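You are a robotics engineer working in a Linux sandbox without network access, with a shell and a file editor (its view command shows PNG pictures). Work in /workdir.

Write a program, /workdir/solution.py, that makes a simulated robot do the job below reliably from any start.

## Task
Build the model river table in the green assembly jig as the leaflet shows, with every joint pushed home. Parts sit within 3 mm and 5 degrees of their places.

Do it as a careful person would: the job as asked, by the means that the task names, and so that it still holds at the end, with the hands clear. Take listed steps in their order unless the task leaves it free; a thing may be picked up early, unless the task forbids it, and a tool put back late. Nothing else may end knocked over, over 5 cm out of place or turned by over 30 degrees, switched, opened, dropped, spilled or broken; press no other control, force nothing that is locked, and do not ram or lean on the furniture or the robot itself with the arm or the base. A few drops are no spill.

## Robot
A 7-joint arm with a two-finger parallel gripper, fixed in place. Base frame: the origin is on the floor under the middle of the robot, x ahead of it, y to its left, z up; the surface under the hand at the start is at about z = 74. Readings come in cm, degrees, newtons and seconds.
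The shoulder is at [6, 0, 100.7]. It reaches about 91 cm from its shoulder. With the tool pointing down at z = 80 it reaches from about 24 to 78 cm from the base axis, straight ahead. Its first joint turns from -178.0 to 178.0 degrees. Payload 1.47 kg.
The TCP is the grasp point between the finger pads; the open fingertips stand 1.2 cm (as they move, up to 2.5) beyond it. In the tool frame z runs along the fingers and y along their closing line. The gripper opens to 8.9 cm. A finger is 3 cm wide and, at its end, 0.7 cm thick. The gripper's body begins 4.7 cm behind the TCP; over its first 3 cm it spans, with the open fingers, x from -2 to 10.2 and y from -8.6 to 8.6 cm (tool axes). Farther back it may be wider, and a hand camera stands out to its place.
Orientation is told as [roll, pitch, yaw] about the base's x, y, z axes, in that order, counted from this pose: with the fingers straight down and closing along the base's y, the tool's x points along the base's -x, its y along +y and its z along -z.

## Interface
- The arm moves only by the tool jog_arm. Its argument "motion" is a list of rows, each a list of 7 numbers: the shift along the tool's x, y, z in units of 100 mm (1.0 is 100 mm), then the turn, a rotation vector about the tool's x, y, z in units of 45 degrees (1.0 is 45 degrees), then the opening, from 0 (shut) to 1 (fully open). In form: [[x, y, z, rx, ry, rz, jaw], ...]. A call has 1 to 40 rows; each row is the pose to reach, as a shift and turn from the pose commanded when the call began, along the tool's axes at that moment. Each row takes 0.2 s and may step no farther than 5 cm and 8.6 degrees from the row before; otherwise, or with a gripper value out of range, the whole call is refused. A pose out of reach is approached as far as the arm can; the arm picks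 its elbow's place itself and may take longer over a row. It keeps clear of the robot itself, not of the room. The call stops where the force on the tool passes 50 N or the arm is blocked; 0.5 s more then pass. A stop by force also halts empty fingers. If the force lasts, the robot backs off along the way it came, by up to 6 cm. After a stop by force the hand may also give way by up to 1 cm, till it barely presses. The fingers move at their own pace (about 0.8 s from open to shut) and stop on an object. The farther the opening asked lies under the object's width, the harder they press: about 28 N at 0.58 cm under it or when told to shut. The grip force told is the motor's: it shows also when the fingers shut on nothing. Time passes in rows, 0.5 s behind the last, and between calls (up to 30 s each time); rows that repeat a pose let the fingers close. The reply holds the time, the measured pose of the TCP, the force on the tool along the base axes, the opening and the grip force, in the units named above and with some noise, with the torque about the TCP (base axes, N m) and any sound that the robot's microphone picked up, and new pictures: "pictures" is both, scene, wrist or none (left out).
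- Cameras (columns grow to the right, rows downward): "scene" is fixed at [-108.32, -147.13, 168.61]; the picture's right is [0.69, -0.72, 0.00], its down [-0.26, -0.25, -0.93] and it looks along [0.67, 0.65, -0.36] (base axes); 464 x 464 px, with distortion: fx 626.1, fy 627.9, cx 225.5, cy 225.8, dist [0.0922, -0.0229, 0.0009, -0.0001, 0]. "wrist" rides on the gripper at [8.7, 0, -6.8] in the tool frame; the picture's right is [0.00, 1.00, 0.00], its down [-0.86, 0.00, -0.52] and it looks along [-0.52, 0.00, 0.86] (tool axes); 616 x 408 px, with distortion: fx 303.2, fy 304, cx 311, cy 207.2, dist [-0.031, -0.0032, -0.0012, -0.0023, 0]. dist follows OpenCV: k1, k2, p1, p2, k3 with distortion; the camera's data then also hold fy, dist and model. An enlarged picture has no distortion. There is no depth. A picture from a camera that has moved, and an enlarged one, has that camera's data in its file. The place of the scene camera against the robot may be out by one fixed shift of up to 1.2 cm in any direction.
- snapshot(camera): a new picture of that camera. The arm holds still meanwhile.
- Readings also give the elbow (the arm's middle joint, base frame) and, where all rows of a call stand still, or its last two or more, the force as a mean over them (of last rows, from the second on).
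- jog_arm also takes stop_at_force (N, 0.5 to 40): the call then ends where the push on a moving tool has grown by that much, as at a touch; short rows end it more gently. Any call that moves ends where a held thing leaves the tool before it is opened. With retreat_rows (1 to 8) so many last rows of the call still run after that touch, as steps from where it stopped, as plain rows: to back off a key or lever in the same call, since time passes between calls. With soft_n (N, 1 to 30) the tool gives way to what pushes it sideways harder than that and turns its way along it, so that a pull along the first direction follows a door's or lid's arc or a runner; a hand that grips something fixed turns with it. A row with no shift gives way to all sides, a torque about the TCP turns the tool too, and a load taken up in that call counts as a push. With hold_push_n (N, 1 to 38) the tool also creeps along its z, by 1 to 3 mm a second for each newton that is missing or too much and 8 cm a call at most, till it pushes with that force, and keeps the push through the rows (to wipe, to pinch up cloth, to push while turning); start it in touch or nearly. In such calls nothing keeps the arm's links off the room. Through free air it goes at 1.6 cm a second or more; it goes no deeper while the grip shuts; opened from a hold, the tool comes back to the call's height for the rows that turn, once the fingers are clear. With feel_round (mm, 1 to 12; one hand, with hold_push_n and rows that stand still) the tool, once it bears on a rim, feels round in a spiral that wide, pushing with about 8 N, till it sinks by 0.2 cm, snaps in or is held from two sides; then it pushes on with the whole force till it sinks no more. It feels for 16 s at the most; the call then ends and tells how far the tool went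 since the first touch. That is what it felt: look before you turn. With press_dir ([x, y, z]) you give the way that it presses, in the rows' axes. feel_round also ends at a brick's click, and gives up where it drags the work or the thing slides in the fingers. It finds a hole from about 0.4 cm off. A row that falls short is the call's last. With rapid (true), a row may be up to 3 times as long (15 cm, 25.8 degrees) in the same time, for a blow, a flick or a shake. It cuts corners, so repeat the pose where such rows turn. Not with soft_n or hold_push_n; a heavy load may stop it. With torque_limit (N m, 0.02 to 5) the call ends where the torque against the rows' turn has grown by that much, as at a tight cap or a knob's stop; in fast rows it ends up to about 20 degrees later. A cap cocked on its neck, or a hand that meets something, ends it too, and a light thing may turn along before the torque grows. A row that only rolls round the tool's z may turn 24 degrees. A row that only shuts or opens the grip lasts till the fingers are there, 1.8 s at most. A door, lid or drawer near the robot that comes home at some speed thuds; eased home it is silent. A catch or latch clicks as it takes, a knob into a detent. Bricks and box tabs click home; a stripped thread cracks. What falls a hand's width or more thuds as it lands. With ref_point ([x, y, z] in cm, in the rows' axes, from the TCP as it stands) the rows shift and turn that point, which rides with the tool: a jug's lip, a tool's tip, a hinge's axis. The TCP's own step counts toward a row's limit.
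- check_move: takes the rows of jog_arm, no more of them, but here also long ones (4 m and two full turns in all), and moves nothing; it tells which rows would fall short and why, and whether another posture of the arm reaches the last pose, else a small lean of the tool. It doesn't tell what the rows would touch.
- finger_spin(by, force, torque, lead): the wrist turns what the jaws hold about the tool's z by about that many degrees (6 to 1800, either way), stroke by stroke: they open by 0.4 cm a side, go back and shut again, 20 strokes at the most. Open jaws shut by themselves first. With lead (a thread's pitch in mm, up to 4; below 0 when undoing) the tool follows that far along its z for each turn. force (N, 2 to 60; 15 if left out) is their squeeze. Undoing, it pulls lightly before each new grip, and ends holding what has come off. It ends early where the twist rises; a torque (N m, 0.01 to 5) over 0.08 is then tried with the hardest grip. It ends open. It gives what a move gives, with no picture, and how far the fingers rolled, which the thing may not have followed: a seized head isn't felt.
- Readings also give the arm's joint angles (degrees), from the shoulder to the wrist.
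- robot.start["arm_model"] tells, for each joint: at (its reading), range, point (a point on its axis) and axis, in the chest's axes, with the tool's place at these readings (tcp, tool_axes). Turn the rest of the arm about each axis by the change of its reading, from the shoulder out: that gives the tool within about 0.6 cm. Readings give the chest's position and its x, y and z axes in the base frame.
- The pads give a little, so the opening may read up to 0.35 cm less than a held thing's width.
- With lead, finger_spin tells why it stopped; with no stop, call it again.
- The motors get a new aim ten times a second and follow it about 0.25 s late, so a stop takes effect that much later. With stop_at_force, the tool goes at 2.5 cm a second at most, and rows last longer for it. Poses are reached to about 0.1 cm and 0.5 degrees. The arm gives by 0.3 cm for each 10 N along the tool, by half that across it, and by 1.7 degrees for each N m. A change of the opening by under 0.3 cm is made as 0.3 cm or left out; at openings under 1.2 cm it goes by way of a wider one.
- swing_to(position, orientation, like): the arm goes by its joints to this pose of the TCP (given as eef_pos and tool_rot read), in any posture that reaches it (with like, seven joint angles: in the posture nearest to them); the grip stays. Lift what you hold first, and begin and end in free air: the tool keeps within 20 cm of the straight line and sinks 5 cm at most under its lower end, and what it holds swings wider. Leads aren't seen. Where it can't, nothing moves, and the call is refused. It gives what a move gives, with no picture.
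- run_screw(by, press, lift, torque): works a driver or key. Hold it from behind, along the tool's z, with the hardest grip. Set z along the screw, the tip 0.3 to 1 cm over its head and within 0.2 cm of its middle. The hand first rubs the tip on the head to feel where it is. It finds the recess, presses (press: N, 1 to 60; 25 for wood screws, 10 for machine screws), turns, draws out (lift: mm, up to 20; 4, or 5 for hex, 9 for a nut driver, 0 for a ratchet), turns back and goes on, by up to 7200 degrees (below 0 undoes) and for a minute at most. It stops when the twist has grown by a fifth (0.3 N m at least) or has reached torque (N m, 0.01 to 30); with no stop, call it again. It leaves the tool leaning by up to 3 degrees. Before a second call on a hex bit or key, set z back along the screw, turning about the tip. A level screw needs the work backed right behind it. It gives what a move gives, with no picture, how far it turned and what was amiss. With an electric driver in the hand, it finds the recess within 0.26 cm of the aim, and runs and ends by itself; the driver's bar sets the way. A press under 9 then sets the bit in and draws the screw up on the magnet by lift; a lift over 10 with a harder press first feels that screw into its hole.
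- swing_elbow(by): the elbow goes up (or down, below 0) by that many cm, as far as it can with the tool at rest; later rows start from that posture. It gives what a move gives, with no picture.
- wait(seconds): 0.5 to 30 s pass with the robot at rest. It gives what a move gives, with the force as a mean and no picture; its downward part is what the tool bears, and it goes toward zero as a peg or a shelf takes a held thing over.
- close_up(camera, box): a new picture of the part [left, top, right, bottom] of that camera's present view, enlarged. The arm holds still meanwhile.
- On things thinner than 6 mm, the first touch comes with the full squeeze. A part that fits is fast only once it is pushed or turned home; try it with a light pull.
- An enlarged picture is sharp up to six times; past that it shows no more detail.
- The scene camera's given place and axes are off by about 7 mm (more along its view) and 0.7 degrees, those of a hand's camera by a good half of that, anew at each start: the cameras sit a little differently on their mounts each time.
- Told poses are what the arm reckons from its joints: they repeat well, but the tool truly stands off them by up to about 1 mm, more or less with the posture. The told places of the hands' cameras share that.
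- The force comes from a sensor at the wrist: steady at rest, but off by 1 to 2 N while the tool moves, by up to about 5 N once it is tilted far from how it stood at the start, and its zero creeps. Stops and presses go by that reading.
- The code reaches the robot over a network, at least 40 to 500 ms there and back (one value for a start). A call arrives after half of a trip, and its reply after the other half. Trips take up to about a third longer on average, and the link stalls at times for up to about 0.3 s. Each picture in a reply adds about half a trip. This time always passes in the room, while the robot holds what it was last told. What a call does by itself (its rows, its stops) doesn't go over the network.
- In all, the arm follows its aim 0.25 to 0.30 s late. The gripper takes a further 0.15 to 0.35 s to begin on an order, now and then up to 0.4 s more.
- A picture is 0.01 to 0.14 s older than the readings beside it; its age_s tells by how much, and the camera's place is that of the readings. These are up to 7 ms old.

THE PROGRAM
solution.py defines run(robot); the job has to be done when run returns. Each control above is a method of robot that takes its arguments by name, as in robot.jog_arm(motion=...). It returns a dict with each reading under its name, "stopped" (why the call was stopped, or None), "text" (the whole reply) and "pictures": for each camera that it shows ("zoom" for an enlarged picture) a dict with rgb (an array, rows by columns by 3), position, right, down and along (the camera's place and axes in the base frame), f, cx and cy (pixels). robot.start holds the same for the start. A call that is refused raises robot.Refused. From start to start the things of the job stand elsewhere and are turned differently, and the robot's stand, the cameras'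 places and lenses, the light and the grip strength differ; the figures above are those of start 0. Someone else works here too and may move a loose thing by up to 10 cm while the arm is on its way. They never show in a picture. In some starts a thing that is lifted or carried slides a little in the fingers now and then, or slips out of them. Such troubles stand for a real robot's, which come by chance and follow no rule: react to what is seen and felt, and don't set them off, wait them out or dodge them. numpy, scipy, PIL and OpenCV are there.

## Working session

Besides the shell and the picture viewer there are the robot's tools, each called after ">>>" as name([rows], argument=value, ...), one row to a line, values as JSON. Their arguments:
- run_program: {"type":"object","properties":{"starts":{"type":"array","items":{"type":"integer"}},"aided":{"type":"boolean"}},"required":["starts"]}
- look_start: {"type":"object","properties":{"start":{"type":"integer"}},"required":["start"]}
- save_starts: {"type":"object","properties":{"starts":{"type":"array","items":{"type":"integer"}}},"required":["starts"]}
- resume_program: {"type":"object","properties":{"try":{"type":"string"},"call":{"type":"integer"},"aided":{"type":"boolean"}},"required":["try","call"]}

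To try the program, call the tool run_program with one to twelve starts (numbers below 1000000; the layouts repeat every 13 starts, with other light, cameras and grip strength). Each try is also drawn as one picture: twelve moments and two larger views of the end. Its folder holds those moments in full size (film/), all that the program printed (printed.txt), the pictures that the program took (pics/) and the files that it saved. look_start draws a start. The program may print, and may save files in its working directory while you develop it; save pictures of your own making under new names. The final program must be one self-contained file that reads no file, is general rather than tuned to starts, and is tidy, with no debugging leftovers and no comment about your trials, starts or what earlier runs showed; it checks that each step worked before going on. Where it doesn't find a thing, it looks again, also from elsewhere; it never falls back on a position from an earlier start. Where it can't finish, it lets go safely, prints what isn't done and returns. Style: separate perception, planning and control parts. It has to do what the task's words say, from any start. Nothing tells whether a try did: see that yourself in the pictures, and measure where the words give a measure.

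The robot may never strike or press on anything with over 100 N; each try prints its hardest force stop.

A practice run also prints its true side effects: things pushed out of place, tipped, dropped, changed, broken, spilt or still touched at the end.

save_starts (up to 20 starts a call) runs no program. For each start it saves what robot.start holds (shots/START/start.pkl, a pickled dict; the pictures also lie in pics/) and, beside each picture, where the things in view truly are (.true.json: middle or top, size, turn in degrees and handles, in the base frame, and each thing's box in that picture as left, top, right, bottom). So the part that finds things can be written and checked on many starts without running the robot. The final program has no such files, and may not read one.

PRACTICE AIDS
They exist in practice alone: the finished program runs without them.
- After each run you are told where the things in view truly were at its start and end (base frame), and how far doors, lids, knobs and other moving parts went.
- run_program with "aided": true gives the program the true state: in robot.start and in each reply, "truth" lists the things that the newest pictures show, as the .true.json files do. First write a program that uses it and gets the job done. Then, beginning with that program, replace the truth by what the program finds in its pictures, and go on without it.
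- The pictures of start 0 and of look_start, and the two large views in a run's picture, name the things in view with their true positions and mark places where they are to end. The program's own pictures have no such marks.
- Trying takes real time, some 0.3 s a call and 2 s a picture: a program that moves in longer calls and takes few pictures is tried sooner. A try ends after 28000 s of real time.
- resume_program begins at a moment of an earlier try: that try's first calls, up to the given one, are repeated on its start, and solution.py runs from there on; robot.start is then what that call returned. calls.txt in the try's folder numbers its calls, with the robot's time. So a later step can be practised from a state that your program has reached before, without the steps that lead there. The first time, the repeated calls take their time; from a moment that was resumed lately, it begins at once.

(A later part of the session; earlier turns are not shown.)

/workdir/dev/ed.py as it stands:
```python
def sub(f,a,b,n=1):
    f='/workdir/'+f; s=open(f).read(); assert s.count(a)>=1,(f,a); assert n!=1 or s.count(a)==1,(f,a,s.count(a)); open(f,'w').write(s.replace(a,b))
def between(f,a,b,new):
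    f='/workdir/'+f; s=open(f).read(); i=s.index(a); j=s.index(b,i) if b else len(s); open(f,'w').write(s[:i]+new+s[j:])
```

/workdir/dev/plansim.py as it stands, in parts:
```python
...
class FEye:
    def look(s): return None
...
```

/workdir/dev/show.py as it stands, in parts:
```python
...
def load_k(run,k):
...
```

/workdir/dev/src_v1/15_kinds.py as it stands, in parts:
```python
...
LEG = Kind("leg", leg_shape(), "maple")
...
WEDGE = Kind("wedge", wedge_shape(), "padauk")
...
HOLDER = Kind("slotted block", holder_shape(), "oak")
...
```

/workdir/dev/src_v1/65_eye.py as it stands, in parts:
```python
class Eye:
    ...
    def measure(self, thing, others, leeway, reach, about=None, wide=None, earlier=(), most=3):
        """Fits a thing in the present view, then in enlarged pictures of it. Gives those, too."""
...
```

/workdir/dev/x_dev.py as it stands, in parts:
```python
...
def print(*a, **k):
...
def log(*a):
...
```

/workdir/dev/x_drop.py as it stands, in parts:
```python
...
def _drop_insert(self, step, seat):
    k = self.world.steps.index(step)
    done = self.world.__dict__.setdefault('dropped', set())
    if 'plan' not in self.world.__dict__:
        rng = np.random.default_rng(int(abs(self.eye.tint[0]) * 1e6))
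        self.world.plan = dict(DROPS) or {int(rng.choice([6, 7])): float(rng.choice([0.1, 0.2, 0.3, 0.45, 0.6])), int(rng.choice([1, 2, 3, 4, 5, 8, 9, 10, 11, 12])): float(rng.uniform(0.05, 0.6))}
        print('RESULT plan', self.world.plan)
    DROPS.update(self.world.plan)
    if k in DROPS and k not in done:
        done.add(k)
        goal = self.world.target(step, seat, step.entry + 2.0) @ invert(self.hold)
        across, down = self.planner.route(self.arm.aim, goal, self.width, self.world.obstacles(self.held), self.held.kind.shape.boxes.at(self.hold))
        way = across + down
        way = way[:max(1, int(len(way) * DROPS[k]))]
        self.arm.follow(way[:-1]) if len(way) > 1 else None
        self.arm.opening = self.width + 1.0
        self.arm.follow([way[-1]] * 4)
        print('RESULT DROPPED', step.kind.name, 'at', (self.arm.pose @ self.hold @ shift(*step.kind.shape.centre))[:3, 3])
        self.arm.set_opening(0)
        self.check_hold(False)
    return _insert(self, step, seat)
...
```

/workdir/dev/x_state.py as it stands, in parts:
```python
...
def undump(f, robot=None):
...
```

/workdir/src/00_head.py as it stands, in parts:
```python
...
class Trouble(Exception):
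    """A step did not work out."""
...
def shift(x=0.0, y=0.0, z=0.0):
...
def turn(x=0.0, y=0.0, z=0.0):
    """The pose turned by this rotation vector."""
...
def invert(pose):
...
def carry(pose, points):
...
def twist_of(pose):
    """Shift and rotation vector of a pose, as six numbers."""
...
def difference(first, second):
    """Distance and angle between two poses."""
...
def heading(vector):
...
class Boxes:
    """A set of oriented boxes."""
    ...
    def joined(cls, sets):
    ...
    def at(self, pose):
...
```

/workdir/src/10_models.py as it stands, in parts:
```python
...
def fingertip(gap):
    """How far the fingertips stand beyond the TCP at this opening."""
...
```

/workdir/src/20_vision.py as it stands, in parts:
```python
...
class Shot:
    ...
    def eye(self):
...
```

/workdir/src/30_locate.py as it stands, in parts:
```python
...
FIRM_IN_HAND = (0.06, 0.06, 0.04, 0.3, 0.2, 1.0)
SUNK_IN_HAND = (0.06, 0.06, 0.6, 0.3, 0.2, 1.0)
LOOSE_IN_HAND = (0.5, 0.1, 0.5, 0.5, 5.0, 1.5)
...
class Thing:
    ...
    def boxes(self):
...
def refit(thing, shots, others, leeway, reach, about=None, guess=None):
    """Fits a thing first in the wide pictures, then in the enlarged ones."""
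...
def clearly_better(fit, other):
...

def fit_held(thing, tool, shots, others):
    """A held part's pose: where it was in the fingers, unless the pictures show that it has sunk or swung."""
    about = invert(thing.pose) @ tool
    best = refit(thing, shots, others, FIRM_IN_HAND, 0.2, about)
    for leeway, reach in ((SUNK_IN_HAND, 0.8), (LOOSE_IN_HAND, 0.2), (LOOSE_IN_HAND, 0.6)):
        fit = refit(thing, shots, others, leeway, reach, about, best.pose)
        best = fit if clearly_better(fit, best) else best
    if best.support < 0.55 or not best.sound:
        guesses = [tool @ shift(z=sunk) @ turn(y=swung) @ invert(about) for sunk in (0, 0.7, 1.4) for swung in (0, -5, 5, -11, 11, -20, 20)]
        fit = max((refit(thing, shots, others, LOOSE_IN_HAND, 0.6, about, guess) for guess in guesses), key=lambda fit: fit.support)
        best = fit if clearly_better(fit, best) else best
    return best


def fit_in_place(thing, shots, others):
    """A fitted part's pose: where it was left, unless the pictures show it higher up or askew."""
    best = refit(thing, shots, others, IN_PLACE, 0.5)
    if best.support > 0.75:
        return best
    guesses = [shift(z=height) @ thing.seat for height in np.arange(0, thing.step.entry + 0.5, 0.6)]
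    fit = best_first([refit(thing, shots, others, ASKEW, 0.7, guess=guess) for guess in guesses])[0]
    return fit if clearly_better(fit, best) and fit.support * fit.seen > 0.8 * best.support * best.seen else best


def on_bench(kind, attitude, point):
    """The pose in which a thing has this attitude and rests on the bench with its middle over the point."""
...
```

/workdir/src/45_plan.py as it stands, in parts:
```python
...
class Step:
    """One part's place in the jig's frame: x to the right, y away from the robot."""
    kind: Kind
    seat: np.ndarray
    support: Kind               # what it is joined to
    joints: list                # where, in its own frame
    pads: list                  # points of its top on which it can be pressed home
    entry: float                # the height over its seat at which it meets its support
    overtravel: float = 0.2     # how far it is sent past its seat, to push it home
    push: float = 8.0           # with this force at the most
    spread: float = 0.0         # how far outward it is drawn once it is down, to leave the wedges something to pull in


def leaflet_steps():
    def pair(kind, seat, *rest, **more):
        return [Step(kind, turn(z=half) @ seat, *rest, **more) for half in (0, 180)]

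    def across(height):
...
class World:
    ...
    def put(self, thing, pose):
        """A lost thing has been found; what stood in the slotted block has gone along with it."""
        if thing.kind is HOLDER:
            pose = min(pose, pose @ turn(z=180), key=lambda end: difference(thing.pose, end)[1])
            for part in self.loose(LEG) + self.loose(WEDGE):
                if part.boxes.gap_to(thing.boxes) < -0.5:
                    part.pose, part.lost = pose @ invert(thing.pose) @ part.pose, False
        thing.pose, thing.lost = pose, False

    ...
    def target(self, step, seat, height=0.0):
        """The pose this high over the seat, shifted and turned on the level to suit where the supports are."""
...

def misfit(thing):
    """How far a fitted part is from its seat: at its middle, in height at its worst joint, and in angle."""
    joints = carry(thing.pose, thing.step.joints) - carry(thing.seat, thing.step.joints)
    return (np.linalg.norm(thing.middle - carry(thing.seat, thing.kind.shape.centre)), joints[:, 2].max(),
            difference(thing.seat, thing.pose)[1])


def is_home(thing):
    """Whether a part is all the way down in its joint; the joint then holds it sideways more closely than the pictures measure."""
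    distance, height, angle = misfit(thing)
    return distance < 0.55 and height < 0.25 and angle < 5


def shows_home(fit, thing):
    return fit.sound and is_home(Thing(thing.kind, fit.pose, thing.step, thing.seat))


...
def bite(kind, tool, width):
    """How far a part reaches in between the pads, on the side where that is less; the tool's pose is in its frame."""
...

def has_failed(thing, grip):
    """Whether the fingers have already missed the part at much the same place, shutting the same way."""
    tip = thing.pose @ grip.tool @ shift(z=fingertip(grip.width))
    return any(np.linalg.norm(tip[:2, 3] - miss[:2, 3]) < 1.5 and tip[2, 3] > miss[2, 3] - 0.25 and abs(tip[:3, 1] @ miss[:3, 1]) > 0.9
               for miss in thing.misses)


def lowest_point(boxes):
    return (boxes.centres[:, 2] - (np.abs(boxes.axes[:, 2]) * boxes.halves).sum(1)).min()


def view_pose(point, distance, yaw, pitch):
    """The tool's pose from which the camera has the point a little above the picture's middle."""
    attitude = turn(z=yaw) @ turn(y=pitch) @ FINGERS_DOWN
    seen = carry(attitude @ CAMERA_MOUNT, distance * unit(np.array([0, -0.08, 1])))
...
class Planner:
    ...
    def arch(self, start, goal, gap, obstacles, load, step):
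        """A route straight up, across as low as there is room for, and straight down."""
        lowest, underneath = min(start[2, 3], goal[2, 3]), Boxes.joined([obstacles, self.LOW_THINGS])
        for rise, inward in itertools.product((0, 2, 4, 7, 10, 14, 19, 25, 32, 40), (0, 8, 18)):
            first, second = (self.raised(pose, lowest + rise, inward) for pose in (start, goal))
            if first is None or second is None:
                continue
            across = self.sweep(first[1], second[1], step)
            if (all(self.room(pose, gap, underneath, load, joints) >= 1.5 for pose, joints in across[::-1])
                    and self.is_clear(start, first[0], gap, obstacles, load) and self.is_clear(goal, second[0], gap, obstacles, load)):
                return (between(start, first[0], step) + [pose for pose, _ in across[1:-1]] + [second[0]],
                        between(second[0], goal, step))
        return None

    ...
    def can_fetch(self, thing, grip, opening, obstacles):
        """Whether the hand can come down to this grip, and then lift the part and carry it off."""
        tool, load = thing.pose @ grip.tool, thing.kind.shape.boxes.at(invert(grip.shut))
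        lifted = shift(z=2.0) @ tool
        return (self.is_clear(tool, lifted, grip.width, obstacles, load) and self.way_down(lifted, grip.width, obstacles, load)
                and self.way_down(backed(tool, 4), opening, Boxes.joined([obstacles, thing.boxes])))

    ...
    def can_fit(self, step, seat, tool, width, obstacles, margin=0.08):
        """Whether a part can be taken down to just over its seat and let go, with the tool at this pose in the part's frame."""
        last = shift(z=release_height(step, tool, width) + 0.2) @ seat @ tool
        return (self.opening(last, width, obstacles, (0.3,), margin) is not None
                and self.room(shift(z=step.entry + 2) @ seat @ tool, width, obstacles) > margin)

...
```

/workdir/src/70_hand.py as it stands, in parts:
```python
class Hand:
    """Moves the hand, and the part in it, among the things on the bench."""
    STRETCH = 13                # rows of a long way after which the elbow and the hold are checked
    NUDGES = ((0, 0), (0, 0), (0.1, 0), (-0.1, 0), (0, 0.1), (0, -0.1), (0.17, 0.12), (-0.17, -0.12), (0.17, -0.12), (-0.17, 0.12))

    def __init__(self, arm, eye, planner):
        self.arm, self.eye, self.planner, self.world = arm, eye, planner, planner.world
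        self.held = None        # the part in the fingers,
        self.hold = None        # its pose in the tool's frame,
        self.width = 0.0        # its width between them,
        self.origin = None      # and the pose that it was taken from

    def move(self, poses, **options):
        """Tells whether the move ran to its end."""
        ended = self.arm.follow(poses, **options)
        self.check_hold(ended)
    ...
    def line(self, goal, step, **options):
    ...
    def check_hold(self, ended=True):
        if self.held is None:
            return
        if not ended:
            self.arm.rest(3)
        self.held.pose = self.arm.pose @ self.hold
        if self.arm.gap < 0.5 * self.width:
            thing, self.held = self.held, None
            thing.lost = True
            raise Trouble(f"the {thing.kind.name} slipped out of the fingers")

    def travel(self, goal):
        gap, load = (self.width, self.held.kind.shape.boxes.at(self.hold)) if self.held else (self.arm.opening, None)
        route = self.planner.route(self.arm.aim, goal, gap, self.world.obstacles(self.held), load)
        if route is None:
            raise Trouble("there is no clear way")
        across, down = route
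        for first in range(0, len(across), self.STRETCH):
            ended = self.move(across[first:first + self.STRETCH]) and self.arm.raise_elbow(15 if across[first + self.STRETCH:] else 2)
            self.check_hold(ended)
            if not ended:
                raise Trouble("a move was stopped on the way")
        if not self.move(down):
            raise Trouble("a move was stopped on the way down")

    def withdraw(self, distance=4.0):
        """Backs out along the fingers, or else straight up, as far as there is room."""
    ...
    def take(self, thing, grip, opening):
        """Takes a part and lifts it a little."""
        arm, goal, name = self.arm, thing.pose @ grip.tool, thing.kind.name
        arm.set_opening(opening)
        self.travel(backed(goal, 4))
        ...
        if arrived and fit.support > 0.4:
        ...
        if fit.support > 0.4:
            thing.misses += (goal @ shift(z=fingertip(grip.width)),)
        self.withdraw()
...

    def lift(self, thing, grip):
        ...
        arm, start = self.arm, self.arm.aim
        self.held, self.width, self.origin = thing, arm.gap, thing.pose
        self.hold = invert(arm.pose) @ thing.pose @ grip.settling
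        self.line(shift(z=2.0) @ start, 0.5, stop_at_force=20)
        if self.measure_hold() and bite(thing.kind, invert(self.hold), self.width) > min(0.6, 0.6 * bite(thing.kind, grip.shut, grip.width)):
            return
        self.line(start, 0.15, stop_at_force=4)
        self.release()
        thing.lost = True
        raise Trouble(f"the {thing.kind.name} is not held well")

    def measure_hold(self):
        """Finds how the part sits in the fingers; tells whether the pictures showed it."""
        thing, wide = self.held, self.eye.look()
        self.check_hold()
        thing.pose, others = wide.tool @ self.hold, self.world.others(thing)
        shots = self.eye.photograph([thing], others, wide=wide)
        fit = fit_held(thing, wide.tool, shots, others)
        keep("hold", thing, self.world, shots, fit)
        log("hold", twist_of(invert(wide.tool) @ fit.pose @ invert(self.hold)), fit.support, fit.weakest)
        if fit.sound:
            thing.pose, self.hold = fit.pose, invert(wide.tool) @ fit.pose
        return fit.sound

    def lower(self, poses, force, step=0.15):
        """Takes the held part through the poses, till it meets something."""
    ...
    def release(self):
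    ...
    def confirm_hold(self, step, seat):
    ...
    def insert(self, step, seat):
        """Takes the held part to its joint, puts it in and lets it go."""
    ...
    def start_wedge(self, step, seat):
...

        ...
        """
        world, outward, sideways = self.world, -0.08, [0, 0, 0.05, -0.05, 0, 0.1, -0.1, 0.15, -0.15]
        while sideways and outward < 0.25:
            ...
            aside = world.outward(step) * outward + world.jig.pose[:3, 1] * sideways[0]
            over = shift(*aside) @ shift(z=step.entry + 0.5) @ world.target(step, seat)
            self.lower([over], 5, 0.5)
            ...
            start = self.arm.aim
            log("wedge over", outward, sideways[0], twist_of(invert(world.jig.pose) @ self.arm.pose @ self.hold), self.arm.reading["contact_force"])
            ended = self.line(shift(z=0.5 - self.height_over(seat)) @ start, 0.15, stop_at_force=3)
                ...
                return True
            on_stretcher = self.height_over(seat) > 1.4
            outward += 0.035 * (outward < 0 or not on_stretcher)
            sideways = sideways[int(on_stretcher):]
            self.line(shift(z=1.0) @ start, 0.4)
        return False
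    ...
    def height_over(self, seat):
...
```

View /workdir/runs/039_start47/film.png

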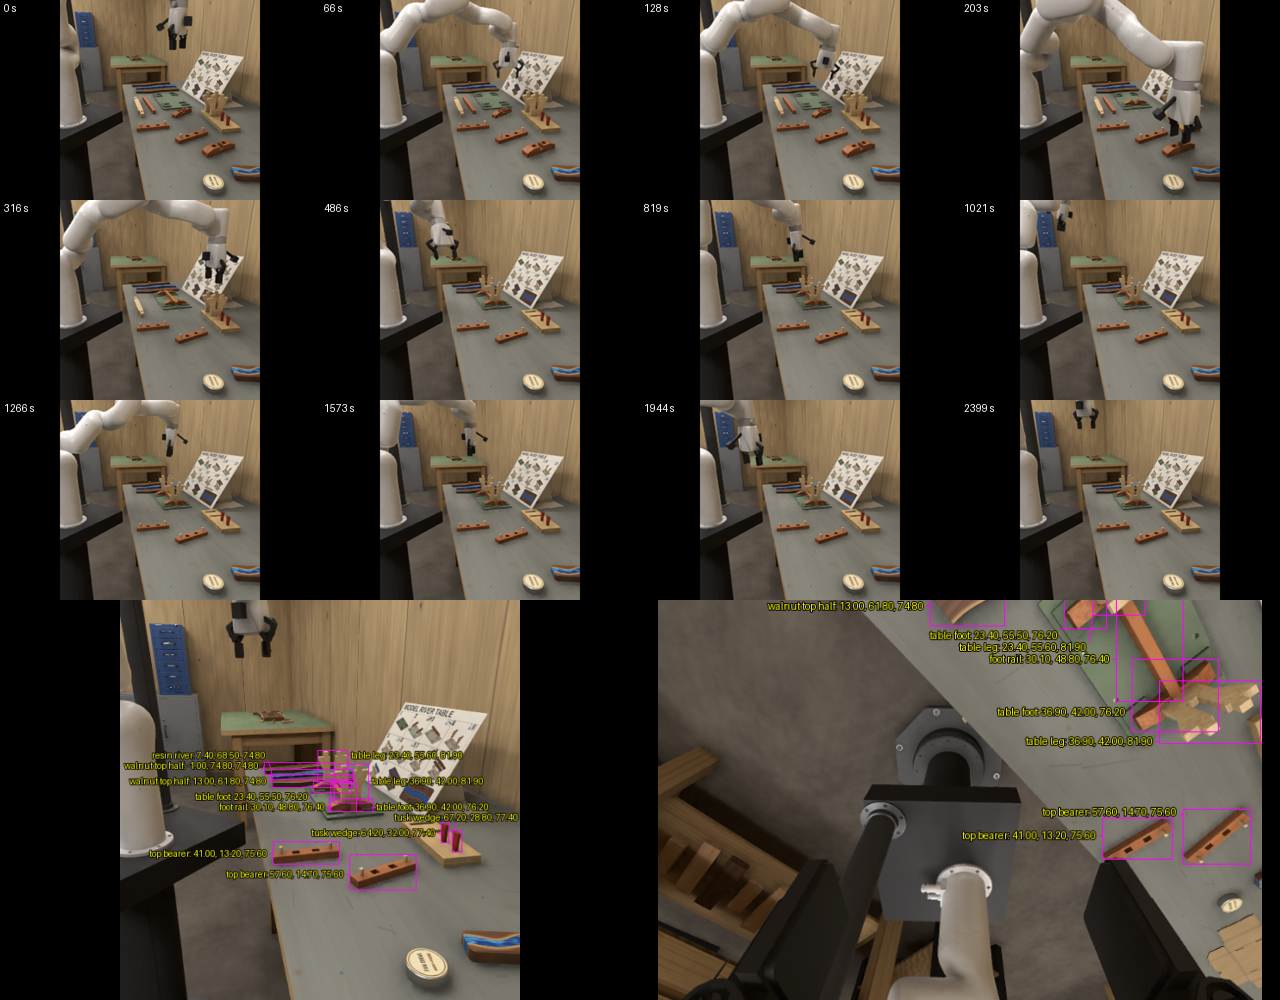

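```bash
cd /workdir && cp -r src src_039 && python3 - <<'E'
import sys; sys.path.insert(0,'dev')
from ed import *
f='src/30_locate.py'
between(f,'def fit_held(','def fit_in_place(','''def fit_held(thing, tool, shots, others, likely=()):
    """A held part's pose: where it was in the fingers, unless the pictures show that it has sunk, swung or lies as is also likely."""
    about = invert(thing.pose) @ tool
    best = refit(thing, shots, others, FIRM_IN_HAND, 0.2, about)
    for leeway, reach in ((SUNK_IN_HAND, 0.8), (LOOSE_IN_HAND, 0.2), (LOOSE_IN_HAND, 0.6)):
        fit = refit(thing, shots, others, leeway, reach, about, best.pose)
        best = fit if clearly_better(fit, best) and not (thing.kind is WEDGE and best.weakest > 0.42) else best
    if not shows_held(best):
        guesses = [tool @ shift(z=sunk) @ turn(y=swung) @ invert(about)
                   for sunk in (0, 0.7, 1.4, 2.1) for swung in (0, -5, 5, -11, 11, -20, 20, -30, 30)]
        fits = [refit(thing, shots, others, LOOSE_IN_HAND, 0.6, about, guess) for guess in guesses + list(likely)]
        fit = max(fits, key=lambda fit: fit.support)
        best = fit if clearly_better(fit, best) else best
    return best


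def shows_held(fit):
    return fit.sound and fit.support > 0.55


''')
f='src/45_plan.py'
sub(f,'''        if thing.kind is HOLDER:
            pose = min(pose, pose @ turn(z=180), key=lambda end: difference(thing.pose, end)[1])
''','''        if thing.kind is HOLDER:
            ends = [on_bench(HOLDER, turn(z=heading(pose[:3, 0]) + half), carry(pose, HOLDER.shape.centre)) for half in (0, 180)]
            pose = min(ends, key=lambda end: difference(thing.pose, end)[1])
''')
between(f,'def misfit(','def shows_home(','''def misfit(thing):
    """How far a fitted part is from its seat: sideways at its middle, in height at its highest joint, and in angle."""
    joints = carry(thing.pose, thing.step.joints) - carry(thing.seat, thing.step.joints)
    return (np.linalg.norm((thing.middle - carry(thing.seat, thing.kind.shape.centre))[:2]), joints[:, 2].max(),
            difference(thing.seat, thing.pose)[1])


def is_home(thing):
    """Whether a part is all the way down in its joint; the joint then holds it sideways more closely than the pictures measure."""
    distance, height, angle = misfit(thing)
    return distance < 0.55 and -0.8 < height < 0.25 and angle < 5


''')
between(f,'def has_failed(','def lowest_point(','''def has_failed(thing, grip):
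    """Whether the fingers have two failures on record at much the same place, shutting the same way."""
    tip = thing.pose @ grip.tool @ shift(z=fingertip(grip.width))
    return 2 <= sum(np.linalg.norm(tip[:2, 3] - miss[:2, 3]) < 1.5 and tip[2, 3] > miss[2, 3] - 0.25 and abs(tip[:3, 1] @ miss[:3, 1]) > 0.9
                    for miss in thing.misses)


def load_boxes(kind, hold):
    """The room that a held part needs, in the tool's frame; a leg can sink far in the fingers without falling out."""
    load = kind.shape.boxes.at(hold)
    return Boxes.joined([load, load.at(shift(z=1.0))]) if kind is LEG else load


''')
sub(f,'''        """A route straight up, across as low as there is room for, and straight down."""
        lowest, underneath = min(start[2, 3], goal[2, 3]), Boxes.joined([obstacles, self.LOW_THINGS])
        for rise, inward in itertools.product((0, 2, 4, 7, 10, 14, 19, 25, 32, 40), (0, 8, 18)):
''','''        """A route straight up, across as low as there is room for, and straight down; a load is kept from the bench's edge."""
        lowest, underneath = min(start[2, 3], goal[2, 3]), Boxes.joined([obstacles, self.LOW_THINGS])
        shapes = itertools.product((0, 2, 4, 7, 10, 14, 19, 25, 32, 40), (0, 8, 18))
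        for rise, inward in sorted(shapes, key=lambda shape: shape[0] + 2 * shape[1] * bool(load)):
''')
sub(f,"tool, load = thing.pose @ grip.tool, thing.kind.shape.boxes.at(invert(grip.shut))\n        lifted","tool, load = thing.pose @ grip.tool, load_boxes(thing.kind, invert(grip.shut))\n        lifted")
sub(f,"shift(z=step.entry + 2) @ seat @ tool","shift(z=step.hover) @ seat @ tool")
sub(f,'''to leave the wedges something to pull in
''','''to leave the wedges something to pull in

    @property
    def hover(self):
        """The height over its seat to which the part is carried."""
        return self.entry + (3.0 if self.kind is LEG else 2.0)
''')
f='src/70_hand.py'
sub(f,'''            thing.lost = True
            raise Trouble(f"the {thing.kind.name} slipped''','''            thing.lost = True
            self.withdraw()
            raise Trouble(f"the {thing.kind.name} slipped''')
sub(f,"(self.width, self.held.kind.shape.boxes.at(self.hold)) if","(self.width, load_boxes(self.held.kind, self.hold)) if")
sub(f,"thing.misses += (goal @ shift(z=fingertip(grip.width)),)","thing.misses += 2 * (goal @ shift(z=fingertip(grip.width)),)")
between(f,'        self.hold = invert(arm.pose) @ thing.pose @ grip.settling','        self.check_hold()\n        thing.pose, others','''        self.hold = invert(arm.pose) @ thing.pose @ grip.settling
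        unsettled = between(self.hold, invert(arm.pose) @ thing.pose, 5, 4)
        planned = bite(thing.kind, grip.shut, grip.width)
        self.line(shift(z=2.0) @ start, 0.5, stop_at_force=20)
        if self.measure_hold(unsettled) and bite(thing.kind, invert(self.hold), self.width) > min(0.6, 0.6 * planned, planned - 0.35):
            return
        self.line(start, 0.15, stop_at_force=4)
        self.release()
        thing.lost = True
        thing.misses += (start @ shift(z=fingertip(grip.width)),)
        raise Trouble(f"the {thing.kind.name} is not held well")

    def measure_hold(self, likely=()):
        """Finds how the part sits in the fingers, trying the likely holds too; tells whether the pictures showed it."""
        thing, wide = self.held, self.eye.look()
''')
sub(f,"fit = fit_held(thing, wide.tool, shots, others)","fit = fit_held(thing, wide.tool, shots, others, [wide.tool @ hold for hold in likely])")
sub(f,'''        if fit.sound:
            thing.pose, self.hold = fit.pose, invert(wide.tool) @ fit.pose
        return fit.sound''','''        if shows_held(fit):
            thing.pose, self.hold = fit.pose, invert(wide.tool) @ fit.pose
        return shows_held(fit)''')
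sub(f,"self.world.target(step, seat, step.entry + 2.0)","self.world.target(step, seat, step.hover)")
between(f,'        world, outward, sideways = self.world, -0.08','            over = shift(*aside)','''        world, tries = self.world, list(self.WEDGE_TRIES)
        outward, sideways = tries.pop(0)
        while tries and outward < 0.25:
            self.confirm_hold(step, seat)
            aside = world.outward(step) * outward + world.jig.pose[:3, 1] * sideways
''')
sub(f,'log("wedge over", outward, sideways[0],','log("wedge over", outward, sideways,')
sub(f,'''            on_stretcher = self.height_over(seat) > 1.4
            outward += 0.035 * (outward < 0 or not on_stretcher)
            sideways = sideways[int(on_stretcher):]
''','''            if self.height_over(seat) > 1.4:
                least, sideways = tries.pop(0)
                outward = max(outward, least)
            else:
                outward += 0.035
''')
sub(f,'''(-0.17, 0.12))
''','''(-0.17, 0.12))
    # Where a wedge is tried next if it lands on the stretcher: at least this far outward, and this far sideways.
    WEDGE_TRIES = [(outward, sideways) for outward, aside in ((-0.19, 0), (-0.15, 0), (-0.11, 0), (-0.07, 0.05), (-0.03, 0.1), (0.02, 0.05), (0.08, 0.15))
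                   for sideways in ((0, aside, -aside) if aside else (0,))]
''')
sub(f,'''        self.measure_hold()
        self.lower([shift(z=1.5) @ pose], 5, 0.5)
        self.lower([shift(z=-0.2) @ pose], 4)
        self.held.pose = pose
        self.release()
''','''        seen = self.measure_hold()
        if self.lower([shift(z=1.5) @ pose], 5, 0.5):
            self.lower([shift(z=-0.2) @ pose], 4)
        self.held.pose = pose
        self.release().lost = not seen
''')
E
diff -r src_039 src | head -170; sed -i 's/step.entry + 2.0) @ invert/step.hover) @ invert/' dev/x_drop.py
```

```text
diff -r src_039/30_locate.py src/30_locate.py
50,51c50,51
< def fit_held(thing, tool, shots, others):
<     """A held part's pose: where it was in the fingers, unless the pictures show that it has sunk or swung."""
---
> def fit_held(thing, tool, shots, others, likely=()):
>     """A held part's pose: where it was in the fingers, unless the pictures show that it has sunk, swung or lies as is also likely."""
56,59c56,61
<         best = fit if clearly_better(fit, best) else best
<     if best.support < 0.55 or not best.sound:
<         guesses = [tool @ shift(z=sunk) @ turn(y=swung) @ invert(about) for sunk in (0, 0.7, 1.4) for swung in (0, -5, 5, -11, 11, -20, 20)]
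<         fit = max((refit(thing, shots, others, LOOSE_IN_HAND, 0.6, about, guess) for guess in guesses), key=lambda fit: fit.support)
---
>         best = fit if clearly_better(fit, best) and not (thing.kind is WEDGE and best.weakest > 0.42) else best
>     if not shows_held(best):
>         guesses = [tool @ shift(z=sunk) @ turn(y=swung) @ invert(about)
>                    for sunk in (0, 0.7, 1.4, 2.1) for swung in (0, -5, 5, -11, 11, -20, 20, -30, 30)]
>         fits = [refit(thing, shots, others, LOOSE_IN_HAND, 0.6, about, guess) for guess in guesses + list(likely)]
>         fit = max(fits, key=lambda fit: fit.support)
61a64,67
> 
> 
> def shows_held(fit):
>     return fit.sound and fit.support > 0.55
diff -r src_039/45_plan.py src/45_plan.py
13a14,18
>     @property
>     def hover(self):
>         """The height over its seat to which the part is carried."""
>         return self.entry + (3.0 if self.kind is LEG else 2.0)
> 
91c96,97
<             pose = min(pose, pose @ turn(z=180), key=lambda end: difference(thing.pose, end)[1])
---
>             ends = [on_bench(HOLDER, turn(z=heading(pose[:3, 0]) + half), carry(pose, HOLDER.shape.centre)) for half in (0, 180)]
>             pose = min(ends, key=lambda end: difference(thing.pose, end)[1])
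183c189
<     """How far a fitted part is from its seat: at its middle, in height at its worst joint, and in angle."""
---
>     """How far a fitted part is from its seat: sideways at its middle, in height at its highest joint, and in angle."""
185c191
<     return (np.linalg.norm(thing.middle - carry(thing.seat, thing.kind.shape.centre)), joints[:, 2].max(),
---
>     return (np.linalg.norm((thing.middle - carry(thing.seat, thing.kind.shape.centre))[:2]), joints[:, 2].max(),
192c198
<     return distance < 0.55 and height < 0.25 and angle < 5
---
>     return distance < 0.55 and -0.8 < height < 0.25 and angle < 5
357c363
<     """Whether the fingers have already missed the part at much the same place, shutting the same way."""
---
>     """Whether the fingers have two failures on record at much the same place, shutting the same way."""
359,360c365,372
<     return any(np.linalg.norm(tip[:2, 3] - miss[:2, 3]) < 1.5 and tip[2, 3] > miss[2, 3] - 0.25 and abs(tip[:3, 1] @ miss[:3, 1]) > 0.9
<                for miss in thing.misses)
---
>     return 2 <= sum(np.linalg.norm(tip[:2, 3] - miss[:2, 3]) < 1.5 and tip[2, 3] > miss[2, 3] - 0.25 and abs(tip[:3, 1] @ miss[:3, 1]) > 0.9
>                     for miss in thing.misses)
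> 
> 
> def load_boxes(kind, hold):
>     """The room that a held part needs, in the tool's frame; a leg can sink far in the fingers without falling out."""
>     load = kind.shape.boxes.at(hold)
>     return Boxes.joined([load, load.at(shift(z=1.0))]) if kind is LEG else load
441c453
<         """A route straight up, across as low as there is room for, and straight down."""
---
>         """A route straight up, across as low as there is room for, and straight down; a load is kept from the bench's edge."""
443c455,456
<         for rise, inward in itertools.product((0, 2, 4, 7, 10, 14, 19, 25, 32, 40), (0, 8, 18)):
---
>         shapes = itertools.product((0, 2, 4, 7, 10, 14, 19, 25, 32, 40), (0, 8, 18))
>         for rise, inward in sorted(shapes, key=lambda shape: shape[0] + 2 * shape[1] * bool(load)):
501c514
<         tool, load = thing.pose @ grip.tool, thing.kind.shape.boxes.at(invert(grip.shut))
---
>         tool, load = thing.pose @ grip.tool, load_boxes(thing.kind, invert(grip.shut))
521c534
<                 and self.room(shift(z=step.entry + 2) @ seat @ tool, width, obstacles) > margin)
---
>                 and self.room(shift(z=step.hover) @ seat @ tool, width, obstacles) > margin)
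diff -r src_039/70_hand.py src/70_hand.py
4a5,7
>     # Where a wedge is tried next if it lands on the stretcher: at least this far outward, and this far sideways.
>     WEDGE_TRIES = [(outward, sideways) for outward, aside in ((-0.19, 0), (-0.15, 0), (-0.11, 0), (-0.07, 0.05), (-0.03, 0.1), (0.02, 0.05), (0.08, 0.15))
>                    for sideways in ((0, aside, -aside) if aside else (0,))]
30a34
>             self.withdraw()
34c38
<         gap, load = (self.width, self.held.kind.shape.boxes.at(self.hold)) if self.held else (self.arm.opening, None)
---
>         gap, load = (self.width, load_boxes(self.held.kind, self.hold)) if self.held else (self.arm.opening, None)
68c72
<             thing.misses += (goal @ shift(z=fingertip(grip.width)),)
---
>             thing.misses += 2 * (goal @ shift(z=fingertip(grip.width)),)
77a82,83
>         unsettled = between(self.hold, invert(arm.pose) @ thing.pose, 5, 4)
>         planned = bite(thing.kind, grip.shut, grip.width)
79c85
<         if self.measure_hold() and bite(thing.kind, invert(self.hold), self.width) > min(0.6, 0.6 * bite(thing.kind, grip.shut, grip.width)):
---
>         if self.measure_hold(unsettled) and bite(thing.kind, invert(self.hold), self.width) > min(0.6, 0.6 * planned, planned - 0.35):
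83a90
>         thing.misses += (start @ shift(z=fingertip(grip.width)),)
86,87c93,94
<     def measure_hold(self):
<         """Finds how the part sits in the fingers; tells whether the pictures showed it."""
---
>     def measure_hold(self, likely=()):
>         """Finds how the part sits in the fingers, trying the likely holds too; tells whether the pictures showed it."""
92c99
<         fit = fit_held(thing, wide.tool, shots, others)
---
>         fit = fit_held(thing, wide.tool, shots, others, [wide.tool @ hold for hold in likely])
95c102
<         if fit.sound:
---
>         if shows_held(fit):
97c104
<         return fit.sound
---
>         return shows_held(fit)
117c124
<         self.travel(self.world.target(step, seat, step.entry + 2.0) @ invert(self.hold))
---
>         self.travel(self.world.target(step, seat, step.hover) @ invert(self.hold))
163,164c170,172
<         world, outward, sideways = self.world, -0.08, [0, 0, 0.05, -0.05, 0, 0.1, -0.1, 0.15, -0.15]
<         while sideways and outward < 0.25:
---
>         world, tries = self.world, list(self.WEDGE_TRIES)
>         outward, sideways = tries.pop(0)
>         while tries and outward < 0.25:
166c174
<             aside = world.outward(step) * outward + world.jig.pose[:3, 1] * sideways[0]
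---
>             aside = world.outward(step) * outward + world.jig.pose[:3, 1] * sideways
171c179
<             log("wedge over", outward, sideways[0], twist_of(invert(world.jig.pose) @ self.arm.pose @ self.hold), self.arm.reading["contact_force"])
---
>             log("wedge over", outward, sideways, twist_of(invert(world.jig.pose) @ self.arm.pose @ self.hold), self.arm.reading["contact_force"])
177,179c185,189
<             on_stretcher = self.height_over(seat) > 1.4
<             outward += 0.035 * (outward < 0 or not on_stretcher)
<             sideways = sideways[int(on_stretcher):]
---
>             if self.height_over(seat) > 1.4:
>                 least, sideways = tries.pop(0)
>                 outward = max(outward, least)
>             else:
>                 outward += 0.035
203,205c213,215
<         self.measure_hold()
<         self.lower([shift(z=1.5) @ pose], 5, 0.5)
<         self.lower([shift(z=-0.2) @ pose], 4)
---
>         seen = self.measure_hold()
>         if self.lower([shift(z=1.5) @ pose], 5, 0.5):
>             self.lower([shift(z=-0.2) @ pose], 4)
207c217
<         self.release()
---
>         self.release().lost = not seen
```

```bash
cd /workdir && cat > dev/t.py <<'E'
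import glob,re
rows=[]
for f in sorted(glob.glob('/workdir/runs/03[5-9]*/log.txt')):
    for l in open(f):
        if l.startswith('===='): kind=l.split(' t ')[0][5:]; first=None
        m=re.match(r'\[k(\d+)\] hold (\[.*\]) (\S+) (\S+)',l)
        if m:
            if first is None: first=float(m[3])
            else: rows.append((round(float(m[3])/first,2),first,float(m[3]),float(m[4]),f[14:-8],m[1],kind,m[2]))
for r in sorted(rows)[:48]: print(*r)
E
python3 dev/t.py
```

```text
0.43 0.81 0.35 0.1 039_start46 24 step 4 leg [  0.47   0.12  -0.05  -0.84 -19.19   3.78]
0.47 0.81 0.38 0.08 039_start46 23 step 4 leg [ 0.11  0.    0.77 -0.2  -2.86  2.22]
0.49 0.81 0.4 0.09 039_start46 25 step 4 leg [ 0.02  0.04  0.01 -0.13 -0.01  0.89]
0.49 0.81 0.4 0.23 039_start46 21 step 4 leg [ 0.   -0.03 -0.01  0.23  0.02  0.53]
0.57 0.81 0.46 0.16 039_start46 20 step 4 leg [-0.13  0.   -0.12 -0.17  1.42 -0.6 ]
0.62 0.79 0.49 0.27 039_start46 77 step 3 leg [ 0.04 -0.    0.02 -0.02 -0.03 -0.04]
0.62 0.79 0.49 0.3 039_start46 78 step 3 leg [ 0.05  0.    0.02 -0.06 -0.02  0.01]
0.62 0.79 0.49 0.35 039_start46 63 step 3 leg [ 0.   -0.    0.    0.09 -0.    0.02]
0.63 0.79 0.5 0.27 039_start46 73 step 3 leg [-0.02 -0.   -0.    0.01  0.03 -0.05]
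0.63 0.79 0.5 0.29 039_start46 75 step 3 leg [ 0.    0.   -0.   -0.16  0.02  0.11]
0.63 0.79 0.5 0.36 039_start46 62 step 3 leg [-0.02  0.01 -0.01  0.12 -0.01  0.24]
0.65 0.79 0.51 0.16 039_start46 59 step 3 leg [ 0.    0.04 -0.01 -0.02 -0.01 -0.8 ]
0.65 0.81 0.53 0.28 039_start46 22 step 4 leg [-0.08 -0.04 -0.01  0.45 27.19 -0.23]
0.66 0.79 0.52 0.31 039_start46 76 step 3 leg [-0.   -0.01  0.    0.06  0.01 -0.04]
0.66 0.79 0.52 0.33 039_start46 67 step 3 leg [ 0.01  0.    0.   -0.1   0.    0.  ]
0.66 0.79 0.52 0.33 039_start46 69 step 3 leg [-0.01 -0.   -0.   -0.   -0.01  0.05]
0.66 0.79 0.52 0.33 039_start46 71 step 3 leg [ 0.01 -0.01  0.   -0.11  0.    0.01]
0.66 0.79 0.52 0.34 039_start46 72 step 3 leg [ 0.    0.01  0.   -0.13 -0.02  0.02]
0.66 0.79 0.52 0.37 039_start46 66 step 3 leg [-0.    0.   -0.01 -0.   -0.01 -0.01]
0.67 0.79 0.53 0.32 039_start46 74 step 3 leg [-0.01  0.   -0.   -0.07  0.01  0.03]
0.67 0.79 0.53 0.39 039_start46 65 step 3 leg [ 0.    0.   -0.    0.03 -0.01 -0.06]
0.68 0.79 0.54 0.3 039_start46 61 step 3 leg [-0.03 -0.03 -0.38  0.12  0.02 -0.18]
0.68 0.79 0.54 0.35 039_start46 68 step 3 leg [-0.02  0.   -0.01 -0.09 -0.    0.05]
0.68 0.79 0.54 0.35 039_start46 70 step 3 leg [-0.    0.   -0.   -0.04 -0.    0.  ]
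0.7 0.79 0.55 0.38 039_start46 64 step 3 leg [ 0.01  0.   -0.01  0.02 -0.01 -0.16]
0.75 0.79 0.59 0.34 039_start46 79 step 3 leg [-0.15  0.03 -0.06 -0.49  0.08 -0.02]
0.76 0.79 0.6 0.34 039_start46 60 step 3 leg [ -0.07   0.01  -0.24   0.19 -11.7   -0.38]
0.77 0.97 0.75 0.59 038_start26 11 step 2 foot rail [ 0.01 -0.01 -0.    0.   -0.02 -0.08]
0.78 0.96 0.75 0.58 038_start32 13 step 2 foot rail [-0.   -0.01 -0.    0.   -0.04 -0.07]
0.78 0.99 0.77 0.63 039_start47 11 step 2 foot rail [ 0.   -0.02 -0.    0.    0.01 -0.05]
0.78 1.0 0.78 0.55 039_start43 15 step 2 foot rail [ 0.   -0.   -0.01  0.01 -0.02  0.01]
0.79 0.92 0.73 0.66 038_start28 33 step 6 wedge [-0.   -0.02  0.    0.05 -0.01  0.05]
0.8 0.95 0.76 0.63 038_start27 11 step 2 foot rail [-0.   -0.   -0.01  0.01 -0.03  0.01]
0.8 1.0 0.8 0.79 039_start39 67 step 7 wedge [-0.01 -0.01 -0.    0.02 -0.01  0.02]
0.82 0.95 0.78 0.64 039_start46 49 step 2 foot rail [-0.   -0.   -0.    0.   -0.06  0.01]
0.82 1.0 0.82 0.69 039_start40 11 step 2 foot rail [ 0.   -0.01 -0.    0.01 -0.03 -0.02]
0.84 0.95 0.8 0.64 038_start36 11 step 2 foot rail [-0.01  0.   -0.01  0.   -0.03 -0.08]
0.85 0.89 0.76 0.47 038_start38 3 step 0 foot [ 0.05 -0.01  0.16 -0.01  0.08  0.1 ]
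0.85 0.95 0.81 0.66 039_start49 11 step 2 foot rail [ 0.01  0.    0.    0.01 -0.01  0.01]
0.85 0.96 0.82 0.62 038_start30 90 step 10 walnut half [-0.22  0.05  0.02 -0.13  0.24  0.54]
0.86 0.81 0.7 0.44 039_start49 15 step 4 leg [ 0.02  0.    0.02 -0.05 -0.06 -0.04]
0.86 0.93 0.8 0.71 039_start37 20 step 2 foot rail [-0.   -0.01 -0.   -0.   -0.03  0.02]
0.87 0.78 0.68 0.53 039_start46 142 step 8 bearer [ 0.01 -0.01  0.43  0.    0.09 -0.03]
0.87 0.89 0.77 0.54 038_start36 90 step 10 walnut half [ 0.03  0.    0.02 -0.01  0.1   0.12]
0.87 0.94 0.82 0.76 038_start37 13 step 2 foot rail [ 0.   -0.01 -0.    0.   -0.04  0.07]
0.88 0.91 0.8 0.56 038_start26 118 step 10 walnut half [ 0.02  0.01 -0.01 -0.03  0.    0.02]
0.88 0.91 0.8 0.66 039_start31 26 step 2 foot rail [ 0.01  0.02 -0.   -0.   -0.03 -0.03]
0.88 0.91 0.8 0.72 038_start36 50 step 7 wedge [-0.   -0.    0.    0.   -0.01  0.01]
```

```bash
cd /workdir && python3 - <<'E'
import sys; sys.path.insert(0,'dev')
from ed import *
f='src/30_locate.py'
sub(f,"    if not shows_held(best):\n","    if best.support < 0.62 or not best.sound:\n")
sub(f,'''def shows_held(fit):
    return fit.sound and fit.support > 0.55


''','')
f='src/70_hand.py'
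sub(f,'''        self.origin = None      # and the pose that it was taken from
''','''        self.origin = None      # the pose that it was taken from,
        self.clarity = 0.0      # and the best support that pictures of this hold have had
''')
sub(f,"self.held, self.width, self.origin = thing, arm.gap, thing.pose","self.held, self.width, self.origin, self.clarity = thing, arm.gap, thing.pose, 0.0")
sub(f,'''        if shows_held(fit):
            thing.pose, self.hold = fit.pose, invert(wide.tool) @ fit.pose
        return shows_held(fit)''','''        if not fit.sound or fit.support < min(0.62, 0.77 * self.clarity):
            return False
        thing.pose, self.hold, self.clarity = fit.pose, invert(wide.tool) @ fit.pose, max(self.clarity, fit.support)
        return True''')
E
cd dev; cat > t.py <<'E'
from show import *
files=sorted(glob.glob('/workdir/runs/03[89]*/k*_hold_wedge*'))
if sys.argv[1]=='r':
    for k in (126,132,136):
        d=load_k('039_start48',k); t,w,shots=d['thing'],d['world'],d['shots']; tool=shots[0].tool
        o=load_k('039_start48',k-1)['pose']; uns=shift(z=2)@o
        t0=time.time(); fit=fit_held(t,tool,shots,w.others(t),between(t.pose,uns,5,4)); print(k,fit.support,fit.weakest,twist_of(invert(uns)@fit.pose),twist_of(invert(t.pose)@fit.pose),time.time()-t0)
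    for k in (20,59):
        d=load_k('039_start46',k); t,w,shots=d['thing'],d['world'],d['shots']; tool=shots[0].tool; about=invert(t.pose)@tool
        t0=time.time(); fit=fit_held(t,tool,shots,w.others(t)); print(k,fit.support,fit.weakest,twist_of(invert(tool)@fit.pose@about),time.time()-t0)
    sys.exit()
for f in files:
    d=undump(f); t,w,shots=d['thing'],d['world'],d['shots']; tool=shots[0].tool; about=invert(t.pose)@tool
    ch=twist_of(invert(tool)@d['pose']@about)
    if np.linalg.norm(ch[:3])<0.15 and np.linalg.norm(ch[3:])<1.2: continue
    others=w.others(t)
    firm=refit(t,shots,others,FIRM_IN_HAND,0.2,about)
    fin=fit_held(t,tool,shots,others)
    print(f[14:-4].replace('_start',' ').replace('_hold_',' '),'firm %.2f %.2f'%(firm.support,firm.weakest),'final %.2f %.2f'%(fin.support,fin.weakest),twist_of(invert(tool)@fin.pose@about).round(2),'was',ch.round(2),flush=True)
E
python3 t.py r & python3 t.py w; wait
```

```text
038 29/k048 wedge firm 0.79 0.60 final 0.79 0.60 [-0.   -0.01  0.    0.01 -0.    0.01] was [-0.13 -0.01  0.11  0.   -0.34  0.02]
038 37/k058 wedge firm 0.60 0.43 final 0.82 0.67 [ 0.12 -0.07 -0.12 -0.07  6.67 -0.18] was [-0.36 -0.02  0.14  0.12 -2.2  -0.27]
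038 37/k061 wedge firm 0.47 0.18 final 0.88 0.82 [ 0.22 -0.05 -0.31 -0.01  1.71 -0.09] was [ 0.2  -0.05 -0.3  -0.06  1.92 -0.15]
038 37/k064 wedge firm 0.34 0.14 final 0.71 0.63 [-0.01  0.   -0.19  0.06 -0.    0.02] was [-0.01  0.   -0.19  0.06 -0.    0.02]
038 37/k065 wedge firm 0.70 0.65 final 0.70 0.65 [ 0.01  0.    0.01  0.01 -0.01 -0.01] was [ 0.17  0.06 -0.05  0.08  2.33  0.09]
038 37/k067 wedge firm 0.61 0.61 final 0.89 0.75 [ 0.11  0.08 -0.45  0.05  2.45  0.06] was [ 0.1   0.09 -0.44  0.09  2.5   0.07]
038 37/k073 wedge firm 0.33 0.17 final 0.70 0.60 [-0.02  0.01 -0.18  0.03 -0.01  0.04] was [-0.02  0.01 -0.18  0.03 -0.01  0.04]
038 37/k076 wedge firm 0.50 0.29 final 0.85 0.67 [-0.43  0.01  0.1  -0.03  6.65  0.  ] was [ 0.19  0.07 -0.32  0.12  1.77  0.14]
039 31/k078 wedge firm 0.61 0.54 final 0.95 0.87 [-0.92  0.04  0.3  -0.02 34.02  0.4 ] was [-0.76  0.01  0.57 -0.06  4.1   0.31]
039 37/k056 wedge firm 0.26 0.21 final 0.84 0.82 [-0.    0.    0.31 -0.01 -0.   -0.02] was [-0.    0.    0.31 -0.01 -0.   -0.02]
039 37/k069 wedge firm 0.66 0.55 final 0.66 0.55 [-0.01 -0.   -0.    0.01 -0.    0.01] was [ 0.07 -0.01 -0.13  0.02  1.41  0.01]
039 39/k048 wedge firm 0.60 0.58 final 0.87 0.77 [-0.28 -0.01  0.2   0.03  1.96 -0.1 ] was [-0.11 -0.01  0.22  0.03 -0.65 -0.  ]
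039 40/k044 wedge firm 0.53 0.44 final 0.86 0.16 [-0.06 -0.04  0.56  0.06 -8.24 -0.01] was [-0.09 -0.    0.19 -0.03 -0.51  0.23]
039 40/k047 wedge firm 0.35 0.21 final 0.90 0.88 [ 0.    0.01  0.25 -0.03  0.01 -0.04] was [ 0.    0.01  0.25 -0.03  0.01 -0.04]
039 42/k067 wedge firm 0.48 0.45 final 0.88 0.14 [  0.14   0.03   0.68  -0.15 -14.04   0.3 ] was [-0.09  0.01  0.12 -0.02 -0.23  0.05]
039 43/k046 wedge firm 0.63 0.50 final 0.63 0.50 [ 0.02 -0.02  0.02  0.03  0.02 -0.03] was [-0.11 -0.04  0.16  0.07 -0.26 -0.1 ]
039 43/k050 wedge firm 0.66 0.53 final 0.66 0.53 [ 0.02 -0.    0.02 -0.01  0.02  0.22] was [-0.13 -0.03  0.22  0.03 -1.04  0.18]
039 43/k066 wedge firm 0.64 0.56 final 0.64 0.56 [ 0.04  0.01  0.03 -0.03  0.03  0.14] was [-0.2  -0.02  0.48  0.04 -4.1  -0.07]
039 43/k070 wedge firm 0.68 0.58 final 0.68 0.58 [ 0.03  0.    0.02 -0.    0.03  0.01] was [-0.19 -0.02  0.46  0.1  -4.1  -0.41]
039 43/k074 wedge firm 0.65 0.52 final 0.65 0.52 [ 0.01 -0.    0.01 -0.02  0.01  0.23] was [-0.26 -0.04  0.47  0.01 -4.15  0.35]
039 43/k078 wedge firm 0.69 0.52 final 0.69 0.52 [ 0.   -0.01  0.   -0.01  0.    0.21] was [-0.26 -0.03  0.24  0.04 -0.51  0.06]
039 43/k082 wedge firm 0.49 0.38 final 0.67 0.47 [-0.04  0.01 -0.15  0.01  0.   -0.26] was [-0.04  0.01 -0.15  0.01  0.   -0.26]
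039 45/k082 wedge firm 0.61 0.25 final 0.72 0.58 [ 0.03 -0.01  0.07  0.04  0.02 -0.33] was [-0.29  0.01  0.52  0.06 -2.6  -0.16]
039 49/k068 wedge firm 0.69 0.59 final 0.69 0.59 [ 0.09 -0.    0.04  0.02  0.05 -0.19] was [-0.08 -0.01  0.34 -0.02 -1.68  0.18]
126 0.9050633 0.7985693344931193 [-0.047  0.103  0.138 -0.041  0.08   0.395] [-0.066  0.062  0.11   0.005  0.083 12.312] 3.505826473236084
132 0.8717949 0.7454168234841747 [-0.043  0.04   0.156  0.049 -0.034  0.346] [-0.006  0.018  0.103  0.06  -0.085 12.37 ] 3.1666617393493652
136 0.9235669 0.8580530620891104 [ 0.098 -0.025  0.197 -0.045 -0.003  0.366] [ 0.064  0.017  0.119 -0.077 -0.027 12.294] 3.241889238357544
20 0.53834516 0.3429993966969794 [ 0.056 -0.033 -0.022 -0.059 32.945 -0.373] 3.00862455368042
59 0.63904285 0.37835282034785966 [ 0.533  0.016  1.212 -0.144 21.152 -0.601] 2.365100622177124
```

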